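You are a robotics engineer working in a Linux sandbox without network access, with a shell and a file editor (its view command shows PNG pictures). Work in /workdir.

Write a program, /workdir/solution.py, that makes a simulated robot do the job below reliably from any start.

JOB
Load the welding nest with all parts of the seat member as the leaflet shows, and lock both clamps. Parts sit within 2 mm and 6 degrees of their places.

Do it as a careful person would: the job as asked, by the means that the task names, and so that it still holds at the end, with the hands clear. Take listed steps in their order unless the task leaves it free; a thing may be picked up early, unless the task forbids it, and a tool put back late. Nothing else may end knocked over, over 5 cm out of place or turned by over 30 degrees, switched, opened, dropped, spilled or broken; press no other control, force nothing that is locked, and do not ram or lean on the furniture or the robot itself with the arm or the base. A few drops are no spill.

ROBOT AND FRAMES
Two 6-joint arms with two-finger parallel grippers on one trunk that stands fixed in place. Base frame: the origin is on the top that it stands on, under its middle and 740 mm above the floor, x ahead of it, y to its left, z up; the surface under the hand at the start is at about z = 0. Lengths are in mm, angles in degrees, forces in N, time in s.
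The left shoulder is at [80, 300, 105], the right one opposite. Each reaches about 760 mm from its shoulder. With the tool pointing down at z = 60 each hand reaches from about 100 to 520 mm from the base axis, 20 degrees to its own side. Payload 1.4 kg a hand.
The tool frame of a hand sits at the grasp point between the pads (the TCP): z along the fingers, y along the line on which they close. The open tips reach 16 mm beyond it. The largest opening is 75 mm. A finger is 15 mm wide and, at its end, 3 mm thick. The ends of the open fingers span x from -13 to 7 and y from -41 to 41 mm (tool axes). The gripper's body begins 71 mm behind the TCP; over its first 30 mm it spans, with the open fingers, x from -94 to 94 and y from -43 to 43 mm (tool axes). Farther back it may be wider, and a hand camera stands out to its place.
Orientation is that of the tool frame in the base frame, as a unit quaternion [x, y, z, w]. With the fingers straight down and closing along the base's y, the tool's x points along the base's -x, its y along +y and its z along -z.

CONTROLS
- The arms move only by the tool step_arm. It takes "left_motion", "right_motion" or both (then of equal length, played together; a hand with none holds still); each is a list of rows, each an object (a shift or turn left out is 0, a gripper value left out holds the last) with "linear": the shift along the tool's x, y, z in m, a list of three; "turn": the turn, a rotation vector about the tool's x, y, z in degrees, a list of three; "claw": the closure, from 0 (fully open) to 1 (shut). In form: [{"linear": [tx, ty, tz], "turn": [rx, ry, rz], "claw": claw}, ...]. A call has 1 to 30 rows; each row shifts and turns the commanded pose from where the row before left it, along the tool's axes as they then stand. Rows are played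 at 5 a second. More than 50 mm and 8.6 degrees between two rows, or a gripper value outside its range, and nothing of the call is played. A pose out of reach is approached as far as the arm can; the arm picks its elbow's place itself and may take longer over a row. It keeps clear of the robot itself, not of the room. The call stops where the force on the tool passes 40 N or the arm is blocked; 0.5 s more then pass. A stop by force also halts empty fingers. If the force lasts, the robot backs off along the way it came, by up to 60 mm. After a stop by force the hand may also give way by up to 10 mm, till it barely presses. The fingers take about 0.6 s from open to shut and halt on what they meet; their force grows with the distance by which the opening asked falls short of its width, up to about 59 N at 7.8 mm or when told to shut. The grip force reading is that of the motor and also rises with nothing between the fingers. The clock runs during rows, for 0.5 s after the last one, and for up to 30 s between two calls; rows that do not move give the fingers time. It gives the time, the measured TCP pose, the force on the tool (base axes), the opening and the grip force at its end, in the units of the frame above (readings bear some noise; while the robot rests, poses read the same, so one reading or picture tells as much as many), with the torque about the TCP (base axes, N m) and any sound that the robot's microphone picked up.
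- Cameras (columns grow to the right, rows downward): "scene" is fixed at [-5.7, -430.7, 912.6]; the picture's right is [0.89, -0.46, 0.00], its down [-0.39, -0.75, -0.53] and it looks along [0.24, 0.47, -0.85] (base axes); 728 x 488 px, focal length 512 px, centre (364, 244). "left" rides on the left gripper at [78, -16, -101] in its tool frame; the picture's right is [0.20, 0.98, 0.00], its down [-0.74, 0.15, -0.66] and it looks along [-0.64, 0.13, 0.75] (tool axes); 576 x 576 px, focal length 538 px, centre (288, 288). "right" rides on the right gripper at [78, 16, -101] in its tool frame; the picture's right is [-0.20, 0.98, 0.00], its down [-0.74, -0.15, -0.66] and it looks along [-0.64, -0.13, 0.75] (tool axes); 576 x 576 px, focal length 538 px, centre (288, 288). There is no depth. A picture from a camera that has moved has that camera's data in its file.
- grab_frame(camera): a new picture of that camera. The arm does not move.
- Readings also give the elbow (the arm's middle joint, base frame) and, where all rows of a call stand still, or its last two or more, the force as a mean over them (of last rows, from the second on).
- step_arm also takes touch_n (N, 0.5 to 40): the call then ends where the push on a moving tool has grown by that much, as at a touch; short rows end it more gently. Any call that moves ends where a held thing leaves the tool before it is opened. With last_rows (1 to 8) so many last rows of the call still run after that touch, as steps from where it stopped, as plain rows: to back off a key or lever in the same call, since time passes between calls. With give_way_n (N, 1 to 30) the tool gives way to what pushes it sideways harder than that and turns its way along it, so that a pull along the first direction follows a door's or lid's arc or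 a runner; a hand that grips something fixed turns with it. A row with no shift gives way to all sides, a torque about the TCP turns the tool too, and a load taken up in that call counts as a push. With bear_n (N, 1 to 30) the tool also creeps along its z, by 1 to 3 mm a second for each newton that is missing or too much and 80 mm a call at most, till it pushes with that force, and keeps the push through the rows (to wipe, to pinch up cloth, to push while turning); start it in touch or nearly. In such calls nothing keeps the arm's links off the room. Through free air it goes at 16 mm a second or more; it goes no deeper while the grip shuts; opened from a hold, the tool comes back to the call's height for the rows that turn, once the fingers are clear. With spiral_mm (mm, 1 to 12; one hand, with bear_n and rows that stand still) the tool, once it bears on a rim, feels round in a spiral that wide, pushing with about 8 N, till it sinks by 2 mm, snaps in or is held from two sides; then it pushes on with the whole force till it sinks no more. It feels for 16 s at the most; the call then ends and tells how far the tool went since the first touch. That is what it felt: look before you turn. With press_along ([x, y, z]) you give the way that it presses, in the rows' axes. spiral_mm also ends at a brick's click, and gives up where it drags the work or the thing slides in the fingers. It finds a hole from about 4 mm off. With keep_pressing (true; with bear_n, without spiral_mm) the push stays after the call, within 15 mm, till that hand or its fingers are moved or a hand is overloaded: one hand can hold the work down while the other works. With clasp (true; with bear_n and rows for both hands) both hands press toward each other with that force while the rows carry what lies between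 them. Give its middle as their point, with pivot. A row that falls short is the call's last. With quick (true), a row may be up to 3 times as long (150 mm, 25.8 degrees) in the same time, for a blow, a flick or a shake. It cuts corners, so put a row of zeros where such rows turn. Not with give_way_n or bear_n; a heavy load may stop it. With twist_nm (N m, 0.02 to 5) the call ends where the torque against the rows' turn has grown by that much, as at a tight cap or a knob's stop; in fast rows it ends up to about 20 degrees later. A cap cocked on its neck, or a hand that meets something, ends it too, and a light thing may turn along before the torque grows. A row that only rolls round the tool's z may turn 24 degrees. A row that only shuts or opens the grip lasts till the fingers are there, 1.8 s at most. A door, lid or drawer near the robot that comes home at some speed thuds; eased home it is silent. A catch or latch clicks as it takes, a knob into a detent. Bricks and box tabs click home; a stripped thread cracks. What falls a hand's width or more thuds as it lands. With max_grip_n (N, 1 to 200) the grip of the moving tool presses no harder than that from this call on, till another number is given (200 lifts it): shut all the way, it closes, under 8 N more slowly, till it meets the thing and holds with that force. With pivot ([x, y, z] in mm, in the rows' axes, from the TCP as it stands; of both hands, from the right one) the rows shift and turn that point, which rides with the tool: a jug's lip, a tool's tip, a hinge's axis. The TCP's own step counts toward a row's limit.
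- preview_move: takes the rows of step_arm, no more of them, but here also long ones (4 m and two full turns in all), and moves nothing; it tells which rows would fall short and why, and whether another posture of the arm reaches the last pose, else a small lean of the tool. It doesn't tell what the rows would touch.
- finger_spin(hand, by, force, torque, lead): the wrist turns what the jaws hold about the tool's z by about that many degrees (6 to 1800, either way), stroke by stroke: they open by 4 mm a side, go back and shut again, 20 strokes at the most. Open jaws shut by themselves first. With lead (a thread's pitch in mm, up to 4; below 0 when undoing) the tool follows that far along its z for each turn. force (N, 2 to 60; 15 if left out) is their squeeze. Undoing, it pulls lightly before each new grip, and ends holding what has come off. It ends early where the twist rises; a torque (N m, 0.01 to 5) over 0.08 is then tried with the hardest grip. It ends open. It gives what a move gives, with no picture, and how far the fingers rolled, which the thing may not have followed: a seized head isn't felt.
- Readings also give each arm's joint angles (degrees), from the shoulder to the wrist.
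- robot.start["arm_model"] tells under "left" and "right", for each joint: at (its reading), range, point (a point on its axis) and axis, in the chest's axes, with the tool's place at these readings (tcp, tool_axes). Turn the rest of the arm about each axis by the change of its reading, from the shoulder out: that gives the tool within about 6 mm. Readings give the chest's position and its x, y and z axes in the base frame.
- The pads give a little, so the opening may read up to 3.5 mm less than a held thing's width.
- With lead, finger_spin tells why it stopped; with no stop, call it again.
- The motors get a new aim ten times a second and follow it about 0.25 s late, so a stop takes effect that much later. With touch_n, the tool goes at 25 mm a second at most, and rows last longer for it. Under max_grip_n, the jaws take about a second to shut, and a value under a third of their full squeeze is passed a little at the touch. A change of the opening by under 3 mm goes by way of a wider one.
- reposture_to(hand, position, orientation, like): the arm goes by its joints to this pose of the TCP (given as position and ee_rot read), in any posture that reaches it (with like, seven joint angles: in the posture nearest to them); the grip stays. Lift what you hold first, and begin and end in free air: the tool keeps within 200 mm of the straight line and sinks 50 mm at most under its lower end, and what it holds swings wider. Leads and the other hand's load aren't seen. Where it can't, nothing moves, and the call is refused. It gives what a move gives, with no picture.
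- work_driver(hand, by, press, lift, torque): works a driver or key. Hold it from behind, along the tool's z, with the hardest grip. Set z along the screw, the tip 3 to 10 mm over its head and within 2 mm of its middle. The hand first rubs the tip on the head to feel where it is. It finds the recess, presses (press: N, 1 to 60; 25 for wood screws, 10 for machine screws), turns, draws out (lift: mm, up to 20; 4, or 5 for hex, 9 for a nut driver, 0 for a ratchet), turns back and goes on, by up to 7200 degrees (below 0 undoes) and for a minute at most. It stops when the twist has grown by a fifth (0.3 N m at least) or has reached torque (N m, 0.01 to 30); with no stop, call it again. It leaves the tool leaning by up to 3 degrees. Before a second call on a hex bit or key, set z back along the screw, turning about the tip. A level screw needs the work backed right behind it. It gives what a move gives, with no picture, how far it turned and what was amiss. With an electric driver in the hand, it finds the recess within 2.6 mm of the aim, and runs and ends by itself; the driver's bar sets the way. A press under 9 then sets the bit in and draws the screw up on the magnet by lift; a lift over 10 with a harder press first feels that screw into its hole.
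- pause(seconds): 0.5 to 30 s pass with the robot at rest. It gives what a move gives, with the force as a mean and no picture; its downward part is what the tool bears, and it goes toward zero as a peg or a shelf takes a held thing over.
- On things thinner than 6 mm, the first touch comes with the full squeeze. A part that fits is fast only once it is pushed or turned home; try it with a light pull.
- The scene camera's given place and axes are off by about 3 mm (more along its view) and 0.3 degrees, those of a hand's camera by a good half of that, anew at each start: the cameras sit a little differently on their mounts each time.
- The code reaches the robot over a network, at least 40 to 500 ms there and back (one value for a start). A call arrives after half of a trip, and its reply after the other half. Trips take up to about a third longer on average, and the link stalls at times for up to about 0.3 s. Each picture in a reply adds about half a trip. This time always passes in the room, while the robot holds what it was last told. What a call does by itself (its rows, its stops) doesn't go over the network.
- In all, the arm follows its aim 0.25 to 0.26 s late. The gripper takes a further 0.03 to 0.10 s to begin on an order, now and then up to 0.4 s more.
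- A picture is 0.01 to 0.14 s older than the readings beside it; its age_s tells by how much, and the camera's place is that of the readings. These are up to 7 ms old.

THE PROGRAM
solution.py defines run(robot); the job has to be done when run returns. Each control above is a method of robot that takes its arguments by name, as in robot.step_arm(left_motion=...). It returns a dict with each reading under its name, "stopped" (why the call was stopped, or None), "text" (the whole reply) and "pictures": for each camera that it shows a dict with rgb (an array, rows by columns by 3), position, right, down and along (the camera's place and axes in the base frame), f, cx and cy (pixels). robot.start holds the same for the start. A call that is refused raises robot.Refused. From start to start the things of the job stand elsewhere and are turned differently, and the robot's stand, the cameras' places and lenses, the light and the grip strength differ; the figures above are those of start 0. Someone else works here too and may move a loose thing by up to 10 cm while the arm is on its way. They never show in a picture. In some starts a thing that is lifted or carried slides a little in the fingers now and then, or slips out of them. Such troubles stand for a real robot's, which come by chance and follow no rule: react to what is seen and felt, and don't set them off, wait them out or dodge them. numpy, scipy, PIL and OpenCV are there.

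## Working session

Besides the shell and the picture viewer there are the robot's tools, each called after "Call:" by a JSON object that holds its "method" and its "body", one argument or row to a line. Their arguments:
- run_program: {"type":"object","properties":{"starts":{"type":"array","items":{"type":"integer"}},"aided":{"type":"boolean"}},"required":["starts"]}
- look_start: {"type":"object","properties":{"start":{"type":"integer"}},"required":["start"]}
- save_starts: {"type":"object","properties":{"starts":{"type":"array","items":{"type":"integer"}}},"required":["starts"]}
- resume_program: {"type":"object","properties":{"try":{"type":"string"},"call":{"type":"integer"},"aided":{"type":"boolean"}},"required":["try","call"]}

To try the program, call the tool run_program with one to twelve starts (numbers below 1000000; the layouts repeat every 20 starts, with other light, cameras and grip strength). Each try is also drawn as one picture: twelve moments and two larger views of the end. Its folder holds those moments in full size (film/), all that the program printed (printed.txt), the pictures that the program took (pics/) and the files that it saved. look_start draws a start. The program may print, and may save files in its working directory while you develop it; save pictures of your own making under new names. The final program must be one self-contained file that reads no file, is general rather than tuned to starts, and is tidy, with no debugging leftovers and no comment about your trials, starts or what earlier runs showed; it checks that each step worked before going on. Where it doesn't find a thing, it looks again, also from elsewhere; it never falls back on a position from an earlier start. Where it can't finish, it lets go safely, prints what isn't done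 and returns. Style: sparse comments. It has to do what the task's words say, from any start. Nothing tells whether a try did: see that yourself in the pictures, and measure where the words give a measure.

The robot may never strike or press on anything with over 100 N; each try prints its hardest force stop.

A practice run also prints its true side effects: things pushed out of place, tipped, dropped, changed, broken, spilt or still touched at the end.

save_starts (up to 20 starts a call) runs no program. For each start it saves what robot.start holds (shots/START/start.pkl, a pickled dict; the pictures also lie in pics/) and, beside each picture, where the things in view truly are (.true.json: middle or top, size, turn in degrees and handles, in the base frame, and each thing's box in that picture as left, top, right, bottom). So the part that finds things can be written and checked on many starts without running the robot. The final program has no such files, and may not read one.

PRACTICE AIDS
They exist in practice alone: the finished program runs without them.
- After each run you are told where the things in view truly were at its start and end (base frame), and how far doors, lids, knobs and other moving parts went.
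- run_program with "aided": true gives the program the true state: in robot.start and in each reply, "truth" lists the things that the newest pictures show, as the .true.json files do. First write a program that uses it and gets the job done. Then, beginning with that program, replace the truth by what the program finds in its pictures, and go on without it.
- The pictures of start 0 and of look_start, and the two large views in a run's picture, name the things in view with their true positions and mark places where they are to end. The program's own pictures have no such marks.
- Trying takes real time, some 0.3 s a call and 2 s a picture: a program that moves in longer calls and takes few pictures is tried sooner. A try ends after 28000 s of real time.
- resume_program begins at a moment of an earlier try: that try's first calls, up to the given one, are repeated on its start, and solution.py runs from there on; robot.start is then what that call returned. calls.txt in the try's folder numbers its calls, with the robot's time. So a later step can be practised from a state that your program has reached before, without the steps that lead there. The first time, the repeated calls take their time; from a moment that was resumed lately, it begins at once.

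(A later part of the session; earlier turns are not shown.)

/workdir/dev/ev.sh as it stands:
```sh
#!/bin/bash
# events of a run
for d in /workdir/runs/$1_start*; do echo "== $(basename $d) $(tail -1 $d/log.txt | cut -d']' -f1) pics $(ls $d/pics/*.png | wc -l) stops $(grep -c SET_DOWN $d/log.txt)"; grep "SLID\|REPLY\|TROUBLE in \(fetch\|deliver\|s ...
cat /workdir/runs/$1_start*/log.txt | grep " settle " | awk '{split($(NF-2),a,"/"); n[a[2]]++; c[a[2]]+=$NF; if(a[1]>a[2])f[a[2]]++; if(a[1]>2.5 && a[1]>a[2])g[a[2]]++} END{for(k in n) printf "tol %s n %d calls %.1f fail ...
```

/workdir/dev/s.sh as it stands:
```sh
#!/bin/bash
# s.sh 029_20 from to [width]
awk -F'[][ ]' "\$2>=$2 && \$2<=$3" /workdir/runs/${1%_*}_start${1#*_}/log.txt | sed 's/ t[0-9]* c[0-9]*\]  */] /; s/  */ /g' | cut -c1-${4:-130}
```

Call:
{"method": "run_program", "body": {
  "starts": [524,948,666,383]
}}

```text
start 524: the program ran to its end; ended at 1139 s after 567 calls; force stops 0; side effects: none; picture: runs/034_start524/film.png
truly, at the start (base frame, mm): narrow channel middle [101.0, 558.0, 9.0], turned -118.0 degrees; short stiffener middle [502.0, 430.0, 16.0], turned 37.0 degrees; flanged pressing middle [354.0, 659.0, 18.0], turned -96.0 degrees; crush tube middle [415.0, 109.0, 16.0], turned 109.0 degrees; seat bracket middle [332.0, 19.0, 15.0], turned -68.0 degrees; seat bracket middle [56.0, 112.0, 15.0], turned -41.0 degrees; yellow weld nut middle [166.0, 266.0, 5.0], turned -58.0 degrees; yellow weld nut middle [463.0, 261.0, 5.0], turned -64.0 degrees; yellow weld nut middle [431.0, -112.0, 5.0], turned -47.0 degrees; orange nest clamp middle [417.0, 246.0, 107.0], turned to 97.2 degrees (shut -3.0, open 98.0); red nest clamp middle [417.0, 354.0, 106.0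], turned to 98.0 degrees (shut -3.0, open 98.0); leaflet middle [716.0, 309.0, 133.0], turned -90.0 degrees
truly, at the end (base frame, mm): flanged pressing middle [315.0, 300.0, 48.0], turned 90.0 degrees; seat bracket middle [315.0, 242.0, 82.0], turned -90.0 degrees; seat bracket middle [315.0, 358.0, 82.0], turned 90.0 degrees; yellow weld nut middle [315.0, 272.0, 74.0], turned 121.0 degrees; yellow weld nut middle [315.0, 220.0, 74.0], turned 180.0 degrees; yellow weld nut middle [315.0, 328.0, 74.0], turned 0.0 degrees; yellow weld nut middle [315.0, 380.0, 74.0], turned 0.0 degrees; red nest clamp middle [369.0, 354.0, 121.0], turned to -0.2 degrees (shut -3.0, open 98.0); long copper arm middle [185.0, -878.0, 20.0], turned -90.0 degrees
truly, parts that move: orange nest clamp turns from -3 (shut) to 98 (open) degrees: 97.2 at the start, -0.2 to 97.3 on the way, -0.2 at the end; red nest clamp turns from -3 (shut) to 98 (open) degrees: 98 at the start, -0.2 to 98 on the way, -0.2 at the end
Trying again: the flanged pressing is not where it was.
Trying again: stopped in row 10 (left hand): the held thing left the tool; the commanded pose is now the measured one.
Trying again: the yellow weld nut is not where it was.
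All parts are loaded and both clamps are locked.

start 948: the program ran to its end; ended at 1969 s after 826 calls; force stops 0; side effects: none; picture: runs/034_start948/film.png
truly, at the start (base frame, mm): narrow channel middle [129.0, 553.0, 9.0], turned 56.0 degrees; short stiffener middle [503.0, 535.0, 16.0], turned -96.0 degrees; flanged pressing middle [361.0, 573.0, 18.0], turned 92.0 degrees; crush tube middle [457.0, 258.0, 16.0], turned 82.0 degrees; seat bracket middle [512.0, 368.0, 15.0], turned -90.0 degrees; crush tube middle [431.0, 86.0, 16.0], turned 142.0 degrees; seat bracket middle [278.0, -141.0, 15.0], turned -29.0 degrees; yellow weld nut middle [331.0, 149.0, 5.0], turned -2.0 degrees; yellow weld nut middle [327.0, 73.0, 5.0], turned 129.0 degrees; yellow weld nut middle [495.0, 125.0, 5.0], turned -178.0 degrees; yellow weld nut middle [374.0, 24.0, 5.0], turned -175.0 degrees; red nest clamp middle [417.0, 354.0, 106.0], turned to 98.0 degrees (shut -3.0, open 98.0); orange nest clamp middle [417.0, 246.0, 107.0], turned to 97.0 degrees (shut -3.0, open 98.0)
truly, at the end (base frame, mm): narrow channel middle [315.0, 300.0, 39.0], turned -90.0 degrees; flanged pressing middle [315.0, 300.0, 48.0], turned -90.0 degrees; seat bracket middle [315.0, 242.0, 82.0], turned -90.0 degrees; seat bracket middle [315.0, 358.0, 82.0], turned 90.0 degrees; yellow weld nut middle [315.0, 328.0, 74.0], turned -180.0 degrees; yellow weld nut middle [315.0, 220.0, 74.0], turned 0.0 degrees; yellow weld nut middle [315.0, 272.0, 74.0], turned -120.0 degrees; yellow weld nut middle [315.0, 380.0, 74.0], turned -61.0 degrees; long copper arm middle [185.0, -878.0, 20.0], turned -90.0 degrees; red nest clamp middle [369.0, 354.0, 121.0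], turned to -0.2 degrees (shut -3.0, open 98.0)
truly, parts that move: red nest clamp turns from -3 (shut) to 98 (open) degrees: 98 at the start, -0.2 to 98 on the way, -0.2 at the end; orange nest clamp turns from -3 (shut) to 98 (open) degrees: 97 at the start, -0.2 to 97 on the way, -0.2 at the end
Trying again: the crush tube is not where it was.
Trying again: the yellow weld nut is not where it was.
All parts are loaded and both clamps are locked.

start 666: the program ran to its end; ended at 2041 s after 936 calls; force stops 0; side effects: none; picture: runs/034_start666/film.png
truly, at the start (base frame, mm): narrow channel middle [168.0, 532.0, 9.0], turned -8.0 degrees; short stiffener middle [539.0, 410.0, 16.0], turned -74.0 degrees; flanged pressing middle [392.0, 519.0, 18.0], turned 66.0 degrees; crush tube middle [177.0, 242.0, 16.0], turned -97.0 degrees; seat bracket middle [220.0, -96.0, 15.0], turned -178.0 degrees; crush tube middle [444.0, 5.0, 16.0], turned 114.0 degrees; seat bracket middle [143.0, -187.0, 15.0], turned 73.0 degrees; yellow weld nut middle [216.0, 67.0, 5.0], turned -178.0 degrees; yellow weld nut middle [293.0, -184.0, 5.0], turned 2.0 degrees; yellow weld nut middle [472.0, 184.0, 5.0], turned 146.0 degrees; yellow weld nut middle [324.0, 19.0, 5.0], turned -92.0 degrees; red nest clamp middle [417.0, 254.0, 106.0], turned to 98.0 degrees (shut -3.0, open 98.0); orange nest clamp middle [417.0, 146.0, 106.0], turned to 98.0 degrees (shut -3.0, open 98.0)
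truly, at the end (base frame, mm): narrow channel middle [315.0, 200.0, 39.0], turned -90.0 degrees; flanged pressing middle [315.0, 200.0, 48.0], turned -90.0 degrees; seat bracket middle [315.0, 142.0, 82.0], turned -90.0 degrees; seat bracket middle [315.0, 258.0, 82.0], turned 90.0 degrees; yellow weld nut middle [315.0, 172.0, 74.0], turned -120.0 degrees; yellow weld nut middle [315.0, 120.0, 74.0], turned -1.0 degrees; yellow weld nut middle [315.0, 228.0, 74.0], turned -180.0 degrees; yellow weld nut middle [315.0, 280.0, 74.0], turned -60.0 degrees
truly, parts that move: red nest clamp turns from -3 (shut) to 98 (open) degrees: 98 at the start, -0.2 to 98 on the way, -0.2 at the end; orange nest clamp turns from -3 (shut) to 98 (open) degrees: 98 at the start, -0.2 to 98 on the way, -0.2 at the end
Trying again: the narrow channel is not where it was.
Trying again: a part slipped out.
Trying again: the crush tube is not where it was.
Trying again: the crush tube is not where it was.
Trying again: the crush tube is not where it was.
Trying again: the crush tube is not where it was.
Trying again: the crush tube is not where it was.
Trying again: the crush tube is not where it was.
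Trying again: the crush tube is not where it was.
Trying again: the fingers missed the crush tube.
Trying again: the crush tube is not where it was.
Trying again: the crush tube is not where it was.
Trying again: the crush tube is not where it was.
Trying again: the crush tube is not where it was.
Trying again: the crush tube is not where it was.
Trying again: the way to the yellow weld nut is blocked.
Trying again: the way to the yellow weld nut is blocked.
All parts are loaded and both clamps are locked.

start 383: the program ran to its end; ended at 737 s after 301 calls; force stops 0; side effects: none; picture: runs/034_start383/film.png
truly, at the start (base frame, mm): narrow channel middle [119.0, 505.0, 9.0], turned 138.0 degrees; short stiffener middle [523.0, 389.0, 16.0], turned -62.0 degrees; flanged pressing middle [426.0, 583.0, 18.0], turned -88.0 degrees; crush tube middle [202.0, 234.0, 16.0], turned 44.0 degrees; seat bracket middle [214.0, -10.0, 15.0], turned 92.0 degrees; crush tube middle [449.0, 305.0, 16.0], turned 179.0 degrees; seat bracket middle [218.0, -126.0, 15.0], turned 75.0 degrees; yellow weld nut middle [558.0, 154.0, 5.0], turned -177.0 degrees; yellow weld nut middle [406.0, 57.0, 5.0], turned -39.0 degrees; orange nest clamp middle [417.0, 246.0, 106.0], turned to 98.0 degrees (shut -3.0, open 98.0); red nest clamp middle [417.0, 354.0, 106.0], turned to 98.0 degrees (shut -3.0, open 98.0); leaflet middle [688.0, 389.0, 133.0], turned -91.0 degrees
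truly, at the end (base frame, mm): narrow channel middle [315.0, 300.0, 39.0], turned -90.0 degrees; short stiffener middle [523.0, 389.0, 16.0], turned -62.0 degrees; flanged pressing middle [426.0, 583.0, 18.0], turned -88.0 degrees; crush tube middle [92.0, 248.0, 9.0], turned 88.0 degrees; yellow weld nut middle [558.0, 154.0, 5.0], turned -177.0 degrees; yellow weld nut middle [305.0, 16.0, 5.0], turned 4.0 degrees; yellow weld nut middle [464.0, -132.0, 5.0], turned -53.0 degrees; yellow weld nut middle [406.0, 57.0, 5.0], turned -39.0 degrees; orange nest clamp middle [417.0, 246.0, 106.0], turned to 98.0 degrees (shut -3.0, open 98.0); red nest clamp middle [417.0, 354.0, 106.0], turned to 98.0 degrees (shut -3.0, open 98.0)
truly, parts that move: orange nest clamp turns from -3 (shut) to 98 (open) degrees: 98 at the start, 98 to 98 on the way, 98 at the end; red nest clamp turns from -3 (shut) to 98 (open) degrees: 98 at the start, 98 to 98 on the way, 98 at the end
Trying again: stopped in row 11 (left hand): the held thing left the tool; the commanded pose is now the measured one.
Trying again: the crush tube is not where it was.
Trying again: the crush tube is not where it was.
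Trying again: the crush tube is not where it was.
Trying again: the crush tube is not where it was.
Trying again: the crush tube is not where it was.
Trying again: the crush tube is not where it was.
Trying again: the crush tube is not where it was.
EXC 301 SystemError('dev limit')
```

```bash
cd /workdir; dev/ev.sh 034 170 24; cat dev/hooks.py
```

```text
== 034_start383 [301 t737 c170 pics 88 stops 0
[110 t224 c49]   REPLY ['heard: thud', 'stopped in row 11 (left hand): the held thing left the tool; the commanded pose is now the measured one']
[110 t224 c49]   TROUBLE in deliver : stopped in row 11 (left hand): the held thing left the tool; the commanded pose is now the measured one
[137 t291 c67]   TROUBLE in fetch : the crush tube is not where it was
    if CUR['n']>LIMITS[0] or len(LOG['views'])>LIMITS[1] or CUR['k']>LIMITS[2]: raise SystemError('dev limit')
SystemError: dev limit
== 034_start524 [567 t1138 c147 pics 151 stops 0
[181 t352 c52]   TROUBLE in fetch : the flanged pressing is not where it was
[273 t514 c71]   REPLY ['stopped in row 10 (left hand): the held thing left the tool; the commanded pose is now the measured one']
[273 t514 c71]   TROUBLE in fetch : stopped in row 10 (left hand): the held thing left the tool; the commanded pose is now the measured one
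[433 t823 c116]   TROUBLE in fetch : the yellow weld nut is not where it was
== 034_start666 [936 t2041 c537 pics 225 stops 3
[54 t136 c29]   TROUBLE in fetch : the narrow channel is not where it was
[184 t378 c56]   TROUBLE in fetch : a part slipped out
[185 t379 c56]   REPLY ['stopped in row 1 (left hand): the held thing left the tool; the commanded pose is now the measured one']
[219 t465 c76]   TROUBLE in fetch : the crush tube is not where it was
[357 t770 c175]   TROUBLE in fetch : the fingers missed the crush tube
[362 t806 c215]   TROUBLE in fetch : the crush tube is not where it was
[748 t1593 c477]   TROUBLE in fetch : the way to the yellow weld nut is blocked
== 034_start948 [826 t1969 c320 pics 225 stops 3
[127 t292 c66]   TROUBLE in fetch : the crush tube is not where it was
[628 t1474 c258]   TROUBLE in fetch : the yellow weld nut is not where it was
tol 1.2 n 31 calls 2.4 fail 0 bad 0; tol 0.8 n 14 calls 5.2 fail 4 bad 1; tol 0.9 n 34 calls 3.7 fail 2 bad 0; tol 2.0 n 34 calls 0.9 fail 1 bad 0; tol 1.5 n 46 calls 1.6 fail 2 bad 2; tol 2 n 15 calls 0.3 fail 0 bad 0; tol 2.5 n 60 calls 0.5 fail 0 bad 0; tol 3 n 15 calls 0.0 fail 0 bad 0; 


# ================================================================ development hooks
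import pickle,time,os,traceback
np.set_printoptions(precision=1,suppress=True,linewidth=200)
LIMITS=[1300,320,60];LOG=dict(moves=[],scenes=[],views=[]);CUR={'n':0,'truth':None,'clock':0,'k':0}
def P(*a):
    with open('log.txt','a') as f: print(f"[{CUR['n']} t{CUR['clock']:.0f} c{time.process_time():.0f}]",*a,file=f)
class Spy:
    def __init__(s,r): s.r=r;s.start=r.start;s.Refused=r.Refused
    def __getattr__(s,n):
        def f(**k):
            if CUR['n']>LIMITS[0] or len(LOG['views'])>LIMITS[1] or CUR['k']>LIMITS[2]: raise SystemError('dev limit')
            CUR['n']+=1;x=getattr(s.r,n)(**k);CUR['clock']=x.get('clock',CUR['clock'])
            if n=='grab_frame': CUR['truth']=x.get('truth')
            extra=[l for l in x['text'].split('\n') if l and (not l.startswith(('left','right','chest','clock','stops so')) or l.startswith(('left hand','right hand')))]
            if n!='grab_frame' and (x['stopped'] or extra): P('  REPLY',extra)
            return x
        return f
def name_of(t): return t.kind.name.split()[-1] if hasattr(t,'kind') else 'nest' if len(t.body.solids)>8 else 'leaflet' if t.body is LEAFLET else 'lever'
def show(T): return np.r_[T[:3,3],rotvec(rz(-yaw_of(T))@T[:3,:3])[:2],yaw_of(T)]
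def overlay(view,items,tag):
    im=(255*(view.rgb/255)**.75).astype(np.uint8)[...,::-1].copy()
    im[view.blind^ndimage.binary_erosion(view.blind)]=(255,100,0)
    for px,col in items:
        for u,v in np.rint(px).astype(int):
            if 0<=u<im.shape[1] and 0<=v<im.shape[0]: im[v,u]=col
    if view.width==view.height: im=im[::-1,::-1].copy()
    cv2.putText(im,tag,(3,14),0,.45,(0,255,255),1)
    os.makedirs('ov',exist_ok=True);cv2.imwrite(f"ov/{view.n:03d}.jpg",im,[cv2.IMWRITE_JPEG_QUALITY,93])
def wrapm(cls,name):
    def deco(f):
        old=getattr(cls,name,None);setattr(cls,name,lambda s,*a,**k:f(old,s,*a,**k))
    return deco
@wrapm(Bench,'look')
def _(old,s,name):
    v=old(s,name);v.n=CUR['n'];v.items=[];v.tag=str(v.n);v.truth=CUR['truth']
    LOG['views'].append(dict(n=v.n,name=name,pose=v.pose,blind=np.packbits(v.blind),truth=v.truth,q=[a.q for a in s.arms],w=[a.width for a in s.arms],tool=[a.pose() for a in s.arms],obs=[]));v.log=LOG['views'][-1]
    return v
@wrapm(Bench,'observe')
def _(old,s,view,thing,least=0.5,**k):
    before=thing.pose();cam=view.camera.pose();loc=thing.local();others=[(o.body,o.pose()) for o in s.things(thing)]
    f=old(s,view,thing,least,**k);after=view.pose;view.pose=cam
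    view.items.append((view.project(apply(f.pose,Outline(view,thing.body,f.pose,others,3).points)),(0,0,255) if f.score<least else (0,255,0) if thing is s.nest else (255,0,255)))
    view.tag+=f' {name_of(thing)} {f.score:.2f}';overlay(view,view.items,view.tag);view.pose=after
    view.log['obs'].append(dict(name=name_of(thing),score=f.score,share=f.share,count=f.count,cam=cam,before=before,fit=f.pose,held=isinstance(thing.parent,Arm)))
    extra=''
    if view.truth and hasattr(thing,'kind'):
        c=apply(thing.pose(),(thing.body.low+thing.body.high)/2);tr=[t for t in view.truth if t['name']==thing.kind.name]
        if tr and 'nest' in CUR:
            t=min(tr,key=lambda t:norm(t['centre']-c));extra=f"vs truth {apply(CUR['nest']@inv(s.nest.pose()),c)-t['centre']} tilt {t['tilt']}"
    if view.width==view.height or f.score<least: P(f'    see {name_of(thing)} {f.score:.2f} n{f.count} d',gap(before,f.pose),extra)
    return f
@wrapm(Arm,'follow')
def _(old,s,path,*a,**k):
    q0,a0=s.q,s.aim
    try: return old(s,path,*a,**k)
    finally:
        LOG['moves'].append(dict(n=CUR['n'],side=s.side,q0=q0,a0=a0,path=path,q=s.q,aim=s.aim,load=s.load,F=s.force,args=a))
        if path[-1] is not None and CUR.get('verbose'):
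            G=s.pose(path[-1]);T=s.pose();P('      at',T[:3,3],'err',T[:3,3]-G[:3,3],rotvec(T[:3,:3]@G[:3,:3].T),'F',s.force,'w',s.width)
@wrapm(Arm,'steer')
def _(old,s,aims,rest):
    q0,a0=s.q,s.aim
    try: return old(s,aims,rest)
    finally:
        if CUR.get('kick'): LOG['moves'].append(dict(n=CUR['n'],side=s.side,q0=q0,a0=a0,path=[aims[-1]+s.sag(q0)],q=s.q,aim=aims[0],load=s.load,F=s.force,args='kick'))
@wrapm(Arm,'settle')
def _(old,s,T,tol,*a,**k):
    n=CUR['n'];v=CUR.get('verbose');CUR['kick']=1;m=old(s,T,tol,*a,**k);CUR['kick']=0;P(f"    settle {m:.1f}/{tol} in {CUR['n']-n}");return m
@wrapm(Arm,'shut')
def _(old,s,*a):
    old(s,*a);P('    width',s.width,*a)
Grasp.desc=property(lambda g:f"w{g.width} {'square' if g.square else ''} cost {g.cost:.0f} at {g.pose[:3,3].round()} z {g.pose[:3,2]*10}")
@wrapm(Job,'plan')
def _(old,s,part,pose,gives,*a,**k):
    r=old(s,part,pose,gives,*a,**k);e,arm,grasp,turn=r[:4]
    if not a and arm: P('  plan',name_of(part),show(pose),f'{e:.0f}',*([arm.side,grasp.desc,'q',arm.joints(pose@turn@grasp.pose),f'give {gives.get((arm,grasp),99):.0f}'] if arm else []))
    return r
@wrapm(Job,'choose_stop')
def _(old,s,*a):
    r=old(s,*a);P('  stop',None if r is None else show(r));return r
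@wrapm(Job,'see_lever')
def _(old,s,view,clamp):
    r=old(s,view,clamp);T=s.nest.pose()@clamp.at(clamp.angle)
    view.items.append((view.project(apply(T,Outline(view,clamp.body,T,[],3).points)),(0,255,255)));overlay(view,view.items,view.tag)
    P('    clamp',clamp.name,clamp.sure,f'{clamp.angle:.1f}','truth',[t['now'] for t in view.truth or [] if t['name'].startswith(clamp.name[:3]) and 'now' in t]);return r
def traced(name,verbose=0):
    if not hasattr(Job,name): return
    @wrapm(Job,name)
    def _(old,s,*a,**k):
        P(name.upper(),*[getattr(x,'name',None) or getattr(x,'side','') for x in a]);v=CUR.get('verbose');CUR['verbose']=verbose
        try: return old(s,*a,**k)
        except Trouble as e: P('  TROUBLE in',name,':',e);raise
        finally: CUR['verbose']=v
for n in('load','fetch','deliver','pick','set_down','recover','swing'): traced(n)
for n in('insert','lock'): traced(n,1)
@wrapm(Bench,'review')
def _(old,s,view):
    CUR['k']+=1;before=list(s.parts);old(s,view);overlay(view,view.items,view.tag)
    new=[p for p in s.parts if p not in before];gone=[p for p in before if p not in s.parts]
    f=lambda ps:' '.join(f'{name_of(p)}({p.pose()[0,3]:.0f},{p.pose()[1,3]:.0f};{p.score:.2f})' for p in ps)
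    P('  review',view.log['name'],'NEW '+f(new) if new else '','GONE '+f(gone) if gone else '',[sum(p.kind is k for p in s.parts) for k in KINDS],f'doubt {s.doubt.sum()/100:.0f}')
@wrapm(Job,'check_hold')
def _(old,s,arm,*a):
    CUR['k']=0;part=arm.held;before=part.local()
    try:
        r=old(s,arm,*a)
        if not r: P('  NOTE unseen in hand')
        return r
    finally:
        d=gap(before,part.local())
        if norm(d[:3])>5 or norm(d[3:5])>5: P('  SLID',name_of(part),d)
@wrapm(Job,'check_seat')
def _(old,s,part,*views):
    seat=part.seat
    try: return old(s,part,*views)
    finally: P('  SEAT',name_of(part),gap(seat,part.local()))
@wrapm(Arm,'anchor')
def _(old,s):
    T=s.pose();old(s);P('      anchor',s.pose()[:3,3]-T[:3,3])
@wrapm(Arm,'call')
def _(old,s,c,**k):
    try: return old(s,c,**k)
    except Trouble as e:
        if e.__cause__: P('  NOTE refused',e)
        raise
_run=run
@wrapm(Bench,'__init__')
def _(old,s,r): CUR['job']=s;old(s,r)
def run(robot):
    for t in robot.start.get('truth') or []:
        if t['name']=='red nest clamp': CUR['nest']=shift(*np.array(t['pivot'])-[72,54,93])
    try: (EXPERIMENT or _run)(Spy(robot))
    except Exception as e: P(traceback.format_exc());print('EXC',CUR['n'],repr(e))
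    finally:
        j=CUR['job']
        for a in j.arms: P(a.side,'offsets',j.estimate.mean[a.offsets],'flex',10*j.estimate.mean[a.flex],'foot',j.estimate.mean[a.foot],'tip',j.estimate.mean[a.tip])
        LOG['mean']=j.estimate.mean;LOG['nest']=j.nest.pose() if j.nest.base is not None else None
        pickle.dump(LOG,open('log.pkl','wb'))
```

```bash
cd /workdir; dev/s.sh 034_383 108 200 170 | grep -v anchor | head -110
```

```text
[108] see tube 0.62 n86 d [ 1.5 0.1 -1.5 -0.3 -0.2 0.1] 
[109] DELIVER left 
[109] INSERT left 
[110] REPLY ['heard: thud', 'stopped in row 11 (left hand): the held thing left the tool; the commanded pose is now the measured one']
[110] at [291.1 218.2 152. ] err [-24.5 -3.7 10.2] [ 0.1 -0.5 -0.1] F [ 3.3 -0.4 2.7] w 0.0
[110] TROUBLE in insert : stopped in row 11 (left hand): the held thing left the tool; the commanded pose is now the measured one
[110] TROUBLE in deliver : stopped in row 11 (left hand): the held thing left the tool; the commanded pose is now the measured one
[110] RECOVER
[119] see nest 0.72 n774 d [ 1.4 -0.5 1.7 0.1 -0. -0.1] 
[119] see lever 0.75 n65 d [ 2. 3.4 4.3 0.1 -0.6 0. ] 
[119] clamp orange clamp True 98.0 truth []
[119] FETCH crush tube 
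[120] see nut 0.00 n0 d [-19.7 -27.8 -37.8 -0.1 4.4 -2.6] 
[120] review scene [1, 0, 1, 1, 2, 4] doubt 597
[123] see nest 0.73 n420 d [-3.3 0.4 4.7 1. 0.1 0.3] 
[123] see bracket 0.69 n79 d [-0.8 -0.4 -3.2 0. 0.6 0.7] 
[123] see tube 0.60 n39 d [ 0.9 -0.2 -0.1 -0.2 -1.4 0.2] 
[123] review right NEW tube(207,25;0.73) GONE bracket(220,-12;0.69) [1, 1, 1, 1, 1, 4] doubt 480
[124] review scene [1, 1, 1, 1, 1, 4] doubt 482
[127] see nest 0.79 n438 d [-1.7 -2.9 -2.5 -0.3 0.5 0.1] 
[127] see nut 0.92 n77 d [ 2.1 -0.4 -4.7 -2.4 -0.5 0.4] 
[127] review right [1, 1, 1, 1, 1, 4] doubt 459
[130] see tube 0.70 n42 d [-8. 0.1 -0.3 0.9 -2.2 -1.5] 
[130] review right NEW tube(9,117;0.68) [1, 2, 1, 1, 1, 4] doubt 441
[130] plan tube [ 206.6 25.2 17.1 -122.1 -25.7 -30.9] 2 left w18 cost 12 at [ 5. -1. 6.] z [-7.7 2.1 6.1] q [-63.1 3.1 36. 36. 17.9 -66. ] give 99
[137] see nest 0.76 n86 d [-1.6 0.1 2.2 0.6 -0.5 0.1] 
[137] see tube 0.26 n103 d [-7.7 0.3 -5. 4.7 0.2 1. ] 
[137] see nut 0.82 n57 d [ 2.5 -4.8 -2.7 -0.9 -0.2 0.8] 
[137] see bracket 0.70 n218 d [-0.1 -0.1 0.2 -0.5 0.3 -0.1] 
[137] review left NEW bracket(220,-13;0.70) GONE tube(207,25;0.00) [1, 1, 1, 1, 2, 4] doubt 674
[137] TROUBLE in fetch : the crush tube is not where it was
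[137] RECOVER
[137] FETCH crush tube 
[138] review scene [1, 1, 1, 1, 2, 4] doubt 620
[142] see bracket 0.75 n101 d [-1.8 -0.9 -2.6 -0. -0. -0. ] 
[142] see bracket 0.79 n139 d [-0.4 -0.2 -0.9 -0. 0.2 0.1] 
[142] see nut 0.85 n50 d [-1.7 -6.5 -5.7 -1.2 -0. 1.2] 
[142] review left [1, 1, 1, 1, 2, 4] doubt 474
[143] see nut 0.00 n0 d [0. 0. 0. 0. 0. 0.] 
[143] review scene [1, 1, 1, 1, 2, 4] doubt 472
[146] see bracket 0.78 n139 d [ 0. -0.6 -0.9 -0.1 0. -0.1] 
[146] see bracket 0.80 n173 d [ 0.6 0.4 0.4 0.1 0. -0.1] 
[146] see nut 0.87 n27 d [ 0.4 -3.8 -3.4 -1.6 -0.3 0.6] 
[146] review left [1, 1, 1, 1, 2, 4] doubt 450
[149] see pressing 0.85 n113 d [-0.1 0.1 0.9 0.2 0.1 0.3] 
[149] review left [1, 1, 1, 1, 2, 4] doubt 439
[155] see nest 0.73 n641 d [ 0.9 0.4 -1. 0.1 -0.1 -0.1] 
[155] review right [1, 1, 1, 1, 2, 4] doubt 429
[156] see nut 0.00 n0 d [17.5 25.3 30.6 -0.3 1.1 0.2] 
[156] review scene [1, 1, 1, 1, 2, 4] doubt 432
[159] see bracket 0.79 n110 d [ 0.6 -0.3 0.5 -0.4 0.8 0.6] 
[159] see nut 0.84 n47 d [ 5.5 4.9 -2.4 0.8 -1. 3.2] 
[159] see nut 0.81 n45 d [ 4.9 -1.5 -6.3 0.5 -1.2 -8.5] 
[159] see nut 0.86 n27 d [10. 4.9 -5.1 -0.1 -0.5 -2.3] 
[159] see tube 0.87 n27 d [-1.2 -0.1 0.8 -0.6 5.2 -0. ] 
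[159] review right NEW tube(227,-21;0.89) GONE bracket(220,-12;0.80) [1, 2, 1, 1, 1, 4] doubt 424
[159] plan tube [ 226.8 -21. 7.6 -136.3 -3.6 -89.1] 1 right w18 cost 76 at [12. -0. 8.] z [-9.8 0. 1.8] q [ 62.8 20.8 14.1 54.5 -0.6 -33.6] give 99
[163] see tube 0.59 n97 d [ 2. 0.4 -2.2 -1.1 -8. 1. ] 
[163] see nut 0.88 n78 d [ 1.8 1.5 -1.3 -1.2 -0.8 -0.6] 
[163] see bracket 0.80 n206 d [ 0.1 -0. 1.2 0.1 -0.1 0. ] 
[163] review right NEW bracket(219,-12;0.80) GONE tube(227,-21;0.59) [1, 1, 1, 1, 2, 4] doubt 424
[163] TROUBLE in fetch : the crush tube is not where it was
[163] RECOVER
[163] FETCH crush tube 
[164] review scene [1, 1, 1, 1, 2, 4] doubt 426
[171] see bracket 0.81 n162 d [ 1.4 -1. -0.8 -0.3 0.1 0.2] 
[171] review left [1, 1, 1, 1, 2, 4] doubt 418
[172] review scene [1, 1, 1, 1, 2, 4] doubt 420
[175] see nest 0.72 n866 d [ 0.3 -0.2 1.2 -0.2 -0.3 0.1] 
[175] see pressing 0.82 n61 d [-0.4 0.4 0.6 0.1 -0.1 0.2] 
[175] see tube 0.68 n35 d [ 1.5 0.4 -1.6 0.6 0.1 0.1] 
[175] review left NEW tube(454,307;0.66) [1, 2, 1, 1, 2, 4] doubt 415
[175] plan tube [ 8.3 114.9 5.4 0.5 -35.7 -90.5] 13 left w18 cost 1 at [ 2. 0. 27.] z [-4. -0. -9.2] q [-105.1 -19.8 51.9 48. 1.8 -16.1] give 99
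[179] see tube 0.02 n86 d [-8.5 5. 3.1 0.5 -0.1 1.2] 
[179] review left GONE tube(8,115;0.00) [1, 1, 1, 1, 2, 4] doubt 621
[179] TROUBLE in fetch : the crush tube is not where it was
[179] RECOVER
[179] FETCH crush tube 
[180] review scene [1, 1, 1, 1, 2, 4] doubt 594
[187] see bracket 0.82 n94 d [ 1.4 0.3 3.4 -0.2 -0.1 0.6] 
[187] review right [1, 1, 1, 1, 2, 4] doubt 511
[188] review scene NEW tube(300,-176;0.69) [1, 2, 1, 1, 2, 4] doubt 509
[188] plan tube [ 299.8 -176.3 -0. 0. -0. 4. ] 4 left w18 square cost 3 at [-4. 0. 31.] z [ 4.1 0. -9.1] q [-62.9 49.1 -33.4 51.6 1.2 -7.9] give 3
[194] see tube 0.03 n107 d [ 6.4 17.7 -1.9 0.2 0.1 0.1] 
[194] review left GONE tube(300,-176;0.00) [1, 1, 1, 1, 2, 4] doubt 673
[194] TROUBLE in fetch : the crush tube is not where it was
[194] RECOVER
[194] FETCH crush tube 
[195] review scene [1, 1, 1, 1, 2, 4] doubt 595
[199] see bracket 0.77 n137 d [-0.3 -0.7 -0.7 -0.1 0.1 -0. ] 
[199] see bracket 0.80 n169 d [ 0.1 0.2 0.2 -0. 0.1 -0.1] 
[199] see nut 0.80 n35 d [ 6.9 -6.5 -4.8 0.1 -0.1 -1.2] 
[199] see nut 0.85 n54 d [ 0.5 -4.4 -4.2 -1.4 -0.7 -0. ] 
[199] review left [1, 1, 1, 1, 2, 4] doubt 511
[200] review scene [1, 1, 1, 1, 2, 4] doubt 512
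```

```bash
cd /workdir; dev/s.sh 034_383 200 301 170 | grep "NEW\|GONE\|plan\|TROUB"; echo; dev/s.sh 034_666 180 560 170 | grep "NEW\|GONE\|plan\|TROUBLE in f\|REPLY\|width\|SEAT\|stop"; cat src/d_chart.py
```

```text
[219] review right NEW tube(7,107;0.74) [1, 2, 1, 1, 2, 4] doubt 432
[219] plan tube [ 7.5 106.6 7.6 1.8 -35.7 -94.4] 12 left w18 cost 7 at [ 1. 0. 28.] z [-1.8 -0.5 -9.8] q [-102. -33.6 60.7 39.3 0.9 -23.5] give 99
[229] TROUBLE in pick : the crush tube is not where it was
[229] TROUBLE in fetch : the crush tube is not where it was
[240] review right NEW tube(-20,103;0.87) [1, 2, 1, 1, 2, 4] doubt 514
[240] plan tube [-19.6 102.8 5.6 -0.5 -35.8 -86.4] 8 left w18 cost 4 at [ 1. 0. 28.] z [-2.1 0. -9.8] q [-116.3 -25.6 56.7 39.3 9.6 -29.1] give 99
[249] TROUBLE in pick : the crush tube is not where it was
[249] TROUBLE in fetch : the crush tube is not where it was
[270] review right NEW tube(4,124;0.80) [1, 2, 1, 1, 2, 4] doubt 466
[270] plan tube [ 4. 124.2 -6.1 35.9 2.1 177.4] 10 left w18 cost 7 at [-1. 3. 30.] z [ 1. -3.9 -9.2] q [-100.4 -23.8 56.9 45. -3.5 -22.5] give 99
[278] review left GONE tube(4,124;0.00) [1, 1, 1, 1, 2, 4] doubt 667
[278] TROUBLE in fetch : the crush tube is not where it was

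[183] width 16.5
[184] TROUBLE in fetch : a part slipped out
[185] REPLY ['stopped in row 1 (left hand): the held thing left the tool; the commanded pose is now the measured one']
[215] review right NEW tube(209,216;0.72) tube(184,-90;0.76) GONE bracket(228,-97;0.72) [1, 3, 1, 1, 1, 4] doubt 448
[215] plan tube [ 184.4 -90.1 8.3 -1. -78. -177.6] 3 right w18 cost 9 at [ 5. 0. 27.] z [-7.2 -0. -7. ] q [38.8 28.7 15.8 67.6 21.7 32.8] give 99
[219] review right NEW bracket(227,-97;0.86) GONE tube(185,-90;0.00) [1, 2, 1, 1, 2, 4] doubt 702
[219] TROUBLE in fetch : the crush tube is not where it was
[220] plan tube [209.3 216.3 11.5 -75.2 -53.7 77.9] 58 left w18 cost 75 at [ 6. -4. 16.] z [-8.7 5. -0.3] q [-29.3 -6.2 45.9 57.6 6.1 -18.7] give 99
[226] TROUBLE in fetch : the crush tube is not where it was
[227] plan tube [213.4 227.9 8. -82.5 -49.8 82.5] 11 left w18 cost 78 at [10. -6. 10.] z [-8.7 5. 0.3] q [-25.3 -6. 45.5 57. 4.3 -12.2] give 99
[237] width 17.6 7
[238] width 16.8
[241] stop [ 248.8 511.2 9. -84.9 -35.2 -135. ]
[250] plan tube [ 248.1 509.6 9. -84.9 -35.2 -134.9] 2 left w18 cost 19 at [ 7. -7. 10.] z [-6. 6. 5.3] q [ 68.6 22.3 25.2 60.3 -30.1 -61.3] give 99
[256] TROUBLE in fetch : the crush tube is not where it was
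[262] review left NEW tube(245,506;0.71) [1, 2, 1, 1, 2, 4] doubt 620
[262] plan tube [244.7 506.2 9. 16. -89. 113.4] 42 left w18 cost 19 at [10. 0. 10.] z [-8.5 0. 5.3] q [ 68.7 22.4 25.7 61.2 -29.9 -59.2] give 99
[268] TROUBLE in fetch : the crush tube is not where it was
[274] review left NEW tube(267,484;0.74) [1, 2, 1, 1, 2, 4] doubt 688
[274] plan tube [ 266.8 483.8 9. -118.7 -16.7 117.9] 55 left w18 cost 73 at [ 9. 0. 16.] z [-10. 0. -0.] q [ 53.1 8.6 31. 54.9 -1. -78.7] give 99
[285] width 17.6 7
[286] width 17.0
[289] stop [ 195.4 575.9 9. 69.3 -69.3 -105. ]
[298] plan tube [194.4 575.7 9. 58.2 -75.7 -90. ] 1 left w18 cost 19 at [ 9. -0. 29.] z [-7.9 0. -6.2] q [ 93.3 24.7 25.8 56.9 -36.7 -66.2] give 99
[303] TROUBLE in fetch : the crush tube is not where it was
[309] review left NEW tube(197,585;0.74) [1, 2, 1, 1, 2, 4] doubt 704
[309] plan tube [196.9 585.1 9. 125.8 -3.2 164.8] 3 left w18 cost 19 at [10. 0. 10.] z [-8.5 0. 5.3] q [44.3 32.9 9.7 70.3 27.2 60. ] give 99
[313] review left NEW tube(167,592;0.68) GONE tube(197,585;0.64) [1, 2, 1, 1, 2, 4] doubt 693
[313] TROUBLE in fetch : the crush tube is not where it was
[314] plan tube [ 166.7 592.4 9. -75.8 -58.1 -103.6] 3 left w18 cost 20 at [ 9. -2. 9.] z [-7.6 2. 6.2] q [ 78.1 15.1 24.5 57.4 -37.4 95. ] give 99
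[327] width 17.0 7
[328] width 16.3
[331] stop [ 122.1 600.6 32.7 -177.5 -0.2 179.9]
[340] plan tube [ 120.8 600.9 0. -0. 0. -179.6] 1 left w18 square cost 0 at [-1. 0. 31.] z [ 1.4 0. -9.9] q [77.1 14.1 19.7 53.1 -1.1 3.7] give 0
[343] review left NEW tube(118,617;0.76) [1, 3, 1, 1, 2, 4] doubt 689
[343] TROUBLE in fetch : the crush tube is not where it was
[344] plan tube [117.9 617.5 -1.9 4.9 -27.8 79.1] 92 left w18 cost 7 at [ 6. 1. 21.] z [-4.6 -1.2 -8.8] q [ 81.2 23.8 10.5 60.1 -3.4 -11.1] give 99
[355] width 0.0 7
[356] width 0.0
[357] TROUBLE in fetch : the fingers missed the crush tube
[359] plan tube [116.3 614.1 -3. 5.9 -23.3 81.7] 116 left w18 cost 6 at [ 0. 0. 24.] z [ -0.1 -0. -10. ] q [ 76.1 3.1 36.9 32.1 7.4 -18. ] give 99
[359] plan tube [ 117.8 599.6 -0. -0. -0. -179.6] 112 left w18 square cost 0 at [-1. 0. 31.] z [ 1.4 0. -9.9] q [78.1 13.5 20.6 52.9 0.9 -9.9] give 0
[362] TROUBLE in fetch : the crush tube is not where it was
[363] plan tube [116.3 613.9 -3. 5.9 -23.3 81.8] 97 left w18 cost 6 at [ 5. 1. 20.] z [-4. -1.1 -9.1] q [ 80.7 23.6 11.2 60.2 -1.4 -14.9] give 99
[366] TROUBLE in fetch : the crush tube is not where it was
[367] plan tube [114.9 608.3 -2. 8. -23.3 85.5] 117 left w18 cost 9 at [ 6. 4. 26.] z [-5.1 -3. -8.1] q [ 87.6 28.2 6.4 69.1 -11.2 -25.4] give 99
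[367] plan tube [ 118.8 594.5 -0. -0. -0. -179.6] 113 left w18 square cost 3 at [-4. 0. 31.] z [ 4.1 0. -9.1] q [ 74.1 -0. 37.1 36.8 11.6 -27. ] give 3
[370] TROUBLE in fetch : the crush tube is not where it was
[371] plan tube [114.9 608.3 -2. 8. -23.3 85.6] 120 left w18 cost 6 at [ 2. -0. 24.] z [-2. 0. -9.8] q [ 73.8 13.1 23.9 48.1 9.4 -11. ] give 99
[374] TROUBLE in fetch : the crush tube is not where it was
[375] plan tube [ 119.5 593.3 -0.1 -0.1 -0.1 -179.6] 116 left w18 square cost 3 at [-4. 0. 31.] z [ 4.1 0. -9.1] q [ 73.8 -0.3 37.2 36.6 11.7 -27.2] give 3
[378] TROUBLE in fetch : the crush tube is not where it was
[379] plan tube [ 117.7 591.5 -0.1 -0.1 -0.1 -179.6] 125 left w18 cost 8 at [-4. 0. 40.] z [ 4.1 0. -9.1] q [ 75.2 -2.9 37.9 35.9 5.7 -11.5] give 99
[392] width 17.3 7
[393] width 16.6
[421] SEAT tube [-0.2 0.1 -0.1 0.3 -0. 0. ]
[422] plan stiffener [545.3 404.6 -0.1 -0. 0. 105.4] 37 left w34 cost 4 at [ 0. 1. 31.] z [ 0. -1.2 -9.9] q [ 17.6 50.7 -36.1 72.8 -0.9 -85.3] give 99
[449] width 35.0 7
[450] width 34.2
[479] SEAT stiffener [ 0.8 0. -0.5 0.1 -0.2 1.4]
[480] review scene NEW tube(717,558;0.63) [1, 4, 1, 1, 2, 4] doubt 716
[480] plan pressing [399.4 517.3 -0. 0. -0.1 65.2] 10 left w50 square cost 0 at [ 0. 0. 28.] z [ 0. 0. -10.] q [ 35.2 43.8 -23.7 75.4 -0.6 -27.6] give 4
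[494] width 50.4
[518] SEAT pressing [ 0. 0.1 -0.4 -0.4 0.3 0.1]
[519] plan bracket [ 226.6 -98.3 -0. 0. 0.2 -178.2] 10 right w36 square cost 2 at [49. -0. 21.] z [-2.8 0. -9.6] q [ 62.3 -9.1 46. 41. -12.1 59.5] give 0
[532] width 35.4
# ---------------------------------------------------------------- finding things on the table

CELL, CORNER = 2, np.array([-100, -900])
GROUND = np.dstack(np.mgrid[CORNER[0]:800:CELL, CORNER[1]:900:CELL, 0:1]).astype(np.float32)


def on_table(place, turn):
    return np.array([place, place, 0.2, 0.1, 0.1, turn])


def value_at(layer, points, outside):
    return ndimage.map_coordinates(layer, ((points[:, :2] - CORNER) / CELL).T, order=0, cval=outside)


def blobs(mask, thickness):
    """The cells of each patch that is at least so thick, the largest first."""
    solid = cv2.morphologyEx(mask.astype(np.uint8), cv2.MORPH_OPEN, np.ones((thickness, thickness)))
    count, labels = cv2.connectedComponents(solid)
    cells = np.argwhere(solid)
    return sorted((cells[labels[solid > 0] == k] for k in range(1, count)), key=len, reverse=True)


def classify(rgb, seen):
    """The material in each cell. Steel is less green than the table, or darker where it mirrors the table."""
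    greenest = np.argsort(chroma(rgb[seen])[:, 0])
    table = np.median(rgb[seen][greenest[len(greenest) // 6:len(greenest) // 2]], 0)
    red, blue = np.moveaxis(chroma(rgb * table.mean() / table), 2, 0)
    plain = (seen & (np.abs(red) < 0.012) & (np.abs(blue) < 0.03)).astype(np.float32)
    red, light = (layer - cv2.blur(layer * plain, (51, 51)) / (cv2.blur(plain, (51, 51)) + 0.01)
                  for layer in (red, np.log((rgb.sum(2) + 10) / (table.sum() + 10))))
    steel = np.maximum(red / 0.009, 0) ** 2 + (light / 0.22) ** 2 > 1
    yellow = cv2.morphologyEx((blue < -0.06).view(np.uint8), cv2.MORPH_CLOSE, np.ones((7, 7))) > 0
    return np.select([~seen, blue > 0.05, red > 0.15, yellow, np.abs(red - 0.02) > 0.05, steel],
                     [UNSEEN, BLUE, RED, YELLOW, BLACK, STEEL], TABLE)


def details(view):
    """A picture without its soft shadows; not a number where something is in the way."""
    light = np.log(view.rgb + 15)
    fine = cv2.GaussianBlur(light, (0, 0), 1.2) - cv2.GaussianBlur(light, (0, 0), 5)
    fine[cv2.dilate(view.blind.view(np.uint8), np.ones((25, 25))) > 0] = np.nan
    return fine


def in_axes(T, spread):
    """A spread given in the table's axes, as a covariance in those of T."""
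    axes = block_diag(T[:3, :3], T[:3, :3])
    return axes.T * np.square(spread) @ axes


def unexplained(view, known):
    """The view without the edges of known things."""
    marks = np.zeros(view.blind.shape, np.uint8)
    for body, T in known:
        u, v = np.rint(view.project(apply(T, Outline(view, body, T, known, 1.0).points))).astype(int).T
        marks[v, u] = 1
    rest = copy.copy(view)
    rest.blind, rest.cache = view.blind | (cv2.dilate(marks, np.ones((5, 5))) > 0), {}
    return rest


def scour(views, kind, point, known):
    """The pose that several views agree on for a part lying anyhow near a point, or None."""
    spread = np.repeat([7 + kind.reach / 6, 12], 3)

    def stray(T):
        return 0.015 * (norm(apply(T, kind.middle) - point) / spread[0]) ** 2

    def merit(fit):
        return (fit.score - 0.5) * min(1, fit.share / 0.6)

    def agreement(T):
        covariance, total = np.diag(np.repeat([25, 64], 3)), 0
        for view in views:
            fit = locate(view, kind.body, T, covariance, known, 3.0)
            total += merit(fit)
            if fit.score > 0.5:
                T, covariance = fit.pose, np.linalg.inv(np.linalg.inv(covariance) + fit.information) + 3 * np.eye(6)
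        return stray(T) - total, T

    poses = []
    for view in views:
        guesses = (shift(*point - apply(pose, kind.middle)) @ pose for pose in kind.lying + kind.tumbled)
        fits = [locate(view, kind.body, T, in_axes(T, spread), (), 4.0, 3000, 1) for T in guesses]
        poses += [fit.pose for fit in sorted(fits, key=lambda fit: stray(fit.pose) - merit(fit))[:6]]
    cost, T = least(map(agreement, poses))
    return T if cost < -0.3 else None


class Chart:
    """A view laid flat on the table, with the material in each cell that no known thing hides."""

    def __init__(self, view, known, area=True, fallen=()):
        self.view, self.known, self.eye, self.fallen = view, list(known), view.pose[:3, 3].copy(), fallen
        masked = copy.copy(view)
        masked.blind = view.blind.copy()
        for body, T in known:
            for solid in body.solids:
                masked.cover(apply(T, solid.points), round(2000 / self.eye[2]))
        pixels = view.project(GROUND).astype(np.float32)
        seen = cv2.remap((~masked.blind).view(np.uint8), pixels, None, cv2.INTER_NEAREST) > 0
        seen &= area & (GROUND[..., 0] > -38) & (norm(GROUND - self.eye, 2) < 2.3 * self.eye[2])
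        soft = cv2.remap(cv2.GaussianBlur(view.rgb, (0, 0), 1.3), pixels, None, cv2.INTER_LINEAR,
                         borderMode=cv2.BORDER_REPLICATE)
        self.materials = classify(soft, seen) if seen.sum() > 1000 else np.full(seen.shape, UNSEEN)

    def outlines(self, body, T):
        for points in [s.points for s in body.solids] if len(body.solids) < 3 else [body.points]:
            points = apply(T, points)
            flat = self.eye[:2] + (points - self.eye)[:, :2] * self.eye[2] / np.maximum(self.eye[2] - points[:, 2:], 20)
            yield cv2.convexHull(np.rint((flat - CORNER) / CELL).astype(np.int32))[:, 0]

    def shadow(self, body, T, grow=0):
        """The cells that a body hides."""
        mask = np.zeros(self.materials.shape, np.uint8)
        for outline in self.outlines(body, T):
            cv2.fillConvexPoly(mask, outline[:, ::-1].copy(), 1)
            cv2.polylines(mask, [outline[:, ::-1].copy()], True, 1, 2 * grow + 1)
        return mask > 0

    def above(self, cells, z):
        """Where on the table something of twice this height stands that hides these cells."""
        flat = CORNER + CELL * cells.mean(0)
        return shift(*flat + (self.eye[:2] - flat) * z / self.eye[2], 0)

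    def slide(self, body, T, worth, cells):
        """Shift a body to where it hides the most worth near these cells: that sum, its mean and the pose."""
        outlines = list(self.outlines(body, T))
        low = np.vstack(outlines).min(0)
        size = np.vstack(outlines).max(0) - low + 1
        stamp = np.zeros(size, np.float32)
        for outline in outlines:
            cv2.fillConvexPoly(stamp, (outline - low)[:, ::-1].copy(), 1)
        first, last = np.maximum(cells.min(0) - size // 2 - 2, 0), cells.max(0) + size // 2 + 3
        window = worth[first[0]:last[0], first[1]:last[1]]
        if (window.shape < size).any() or stamp.sum() > 4 * len(cells):
            return 0, 0, T
        _, gain, _, place = cv2.minMaxLoc(cv2.matchTemplate(window, stamp, cv2.TM_CCORR))
        return gain, gain / stamp.sum(), shift(*CELL * (first + place[::-1] - low), 0) @ T

    def likeness(self, kind, T):
        """The share of a part that is in sight, and how well its colour and the table round it show there."""
        inside = self.shadow(kind.body, T)
        within, around = self.materials[inside], self.materials[self.shadow(kind.body, T, 4) & ~inside]
        shown = (within != UNSEEN).sum() + 1
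        spill = (around == kind.material).sum() / (len(around) + 1)
        return shown / (len(within) + 1), (within == kind.material).sum() / shown - spill

    def fit(self, kind, T):
        """Fit a part that lies on the table about so. One that has fallen may also lean on something."""
        turn = 4 + 200 / kind.reach
        fits = [locate(self.view, kind.body, T, in_axes(T, [4, 4, lift, tilt, tilt, turn]), self.known, 3.0, tries, 2)
                for lift, tilt, tries in ((2, 1, 500), (4, 10, 3000))[:1 + (kind in self.fallen)]]
        return fits[-1] if fits[-1].score > fits[0].score + 0.06 else fits[0]

    def explain(self, cells, material):
        """The part that best explains a patch, as its kind and fit; or None."""
        worth = np.select([self.materials == material, self.materials == TABLE], [1, -1], -0.15).astype(np.float32)
        guesses = [(*self.slide(kind.body, self.above(cells, kind.body.high[2] / 2) @ pose, worth, cells), kind)
                   for kind in KINDS if kind.material == material
                   for pose in kind.lying + kind.tumbled * (kind in self.fallen)]
        guesses = sorted((guess for guess in guesses if guess[1] > 0.25), key=lambda guess: -guess[0])
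        best, tried = (0, None), []
        for gain, _, T, kind in guesses:
            if gain ** 0.7 * 0.9 < best[0] or len(tried) == 8 + 8 * len(self.fallen):
                break
            if any(kind is other and kind.apart(T, pose) < 12 + kind.reach / 5 and T[2, :3] @ pose[2, :3] > 0.95
                   for other, pose in tried):
                continue
            tried.append((kind, T))
            fit = self.fit(kind, T)
            share, likeness = self.likeness(kind, fit.pose)
            if fit.score > np.interp(share, (0.28, 0.3, 0.55, 0.6), (1, 0.7, 0.68, 0.6)) and likeness > 0.4:
                value = max(worth[self.shadow(kind.body, fit.pose)].sum(), 0) ** 0.7 * fit.score
                best = max(best, (value, (kind, fit)), key=lambda option: option[0])
        return best[1]

    def tube(self, cells):
        """A tube's side can mirror the table so well that only its edges tell."""
        fit = locate(self.view, TUBE.body, self.above(cells, 22), [8, 8, 2, 1, 1, 0], self.known, 3.0, 800, 2)
        share, likeness = self.likeness(TUBE, fit.pose)
        return (TUBE, fit) if fit.score > 0.62 and share > 0.6 and 0.2 < likeness < 0.7 else None

    def parts(self):
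        found = []
        for material in (YELLOW, STEEL):
            untried = np.ones(self.materials.shape, bool)
            while True:
                patches = blobs((self.materials == material) & untried, 3)
                if not patches or len(patches[0]) < 35:
                    break
                find = self.explain(patches[0], material) or self.tube(patches[0])
                if find:
                    found.append(find)
                    self.known.append((find[0].body, find[1].pose))
                    self.materials[self.shadow(*self.known[-1], 2)] = UNSEEN
                else:
                    untried[tuple(patches[0].T)] = False
        return found

    def turn_about(self, body, T, spread, yaws):
        fits = [locate(self.view, body, T @ frame(rz(yaw)), [spread, spread, 3, 0.5, 0.5, 9], self.known)
                for yaw in yaws]
        return max(fits, key=lambda fit: fit.score * min(1, 2 * fit.share))

    def nest(self, body):
        blue = blobs(self.materials == BLUE, 5)
        if not blue:
            return Fit(None)
        cells = np.vstack([c for c in blue if norm(c.mean(0) - blue[0].mean(0)) < 250 / CELL])
        return self.turn_about(body, self.above(cells, 12) @ shift(-15, 0, 0), 20, range(0, 360, 30))

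    def leaflet(self):
        bright = cv2.blur(self.view.rgb.min(2), (5, 5)) * ~self.view.blind
        paper = blobs(bright > 0.85 * np.percentile(bright, 97), 5)
        if not paper:
            return Fit(None)
        x, y, _ = self.view.on_plane(paper[0].mean(0)[::-1], 132)
        return self.turn_about(LEAFLET, shift(x + 22, y, 0), 30, range(-135, -44, 15))
```

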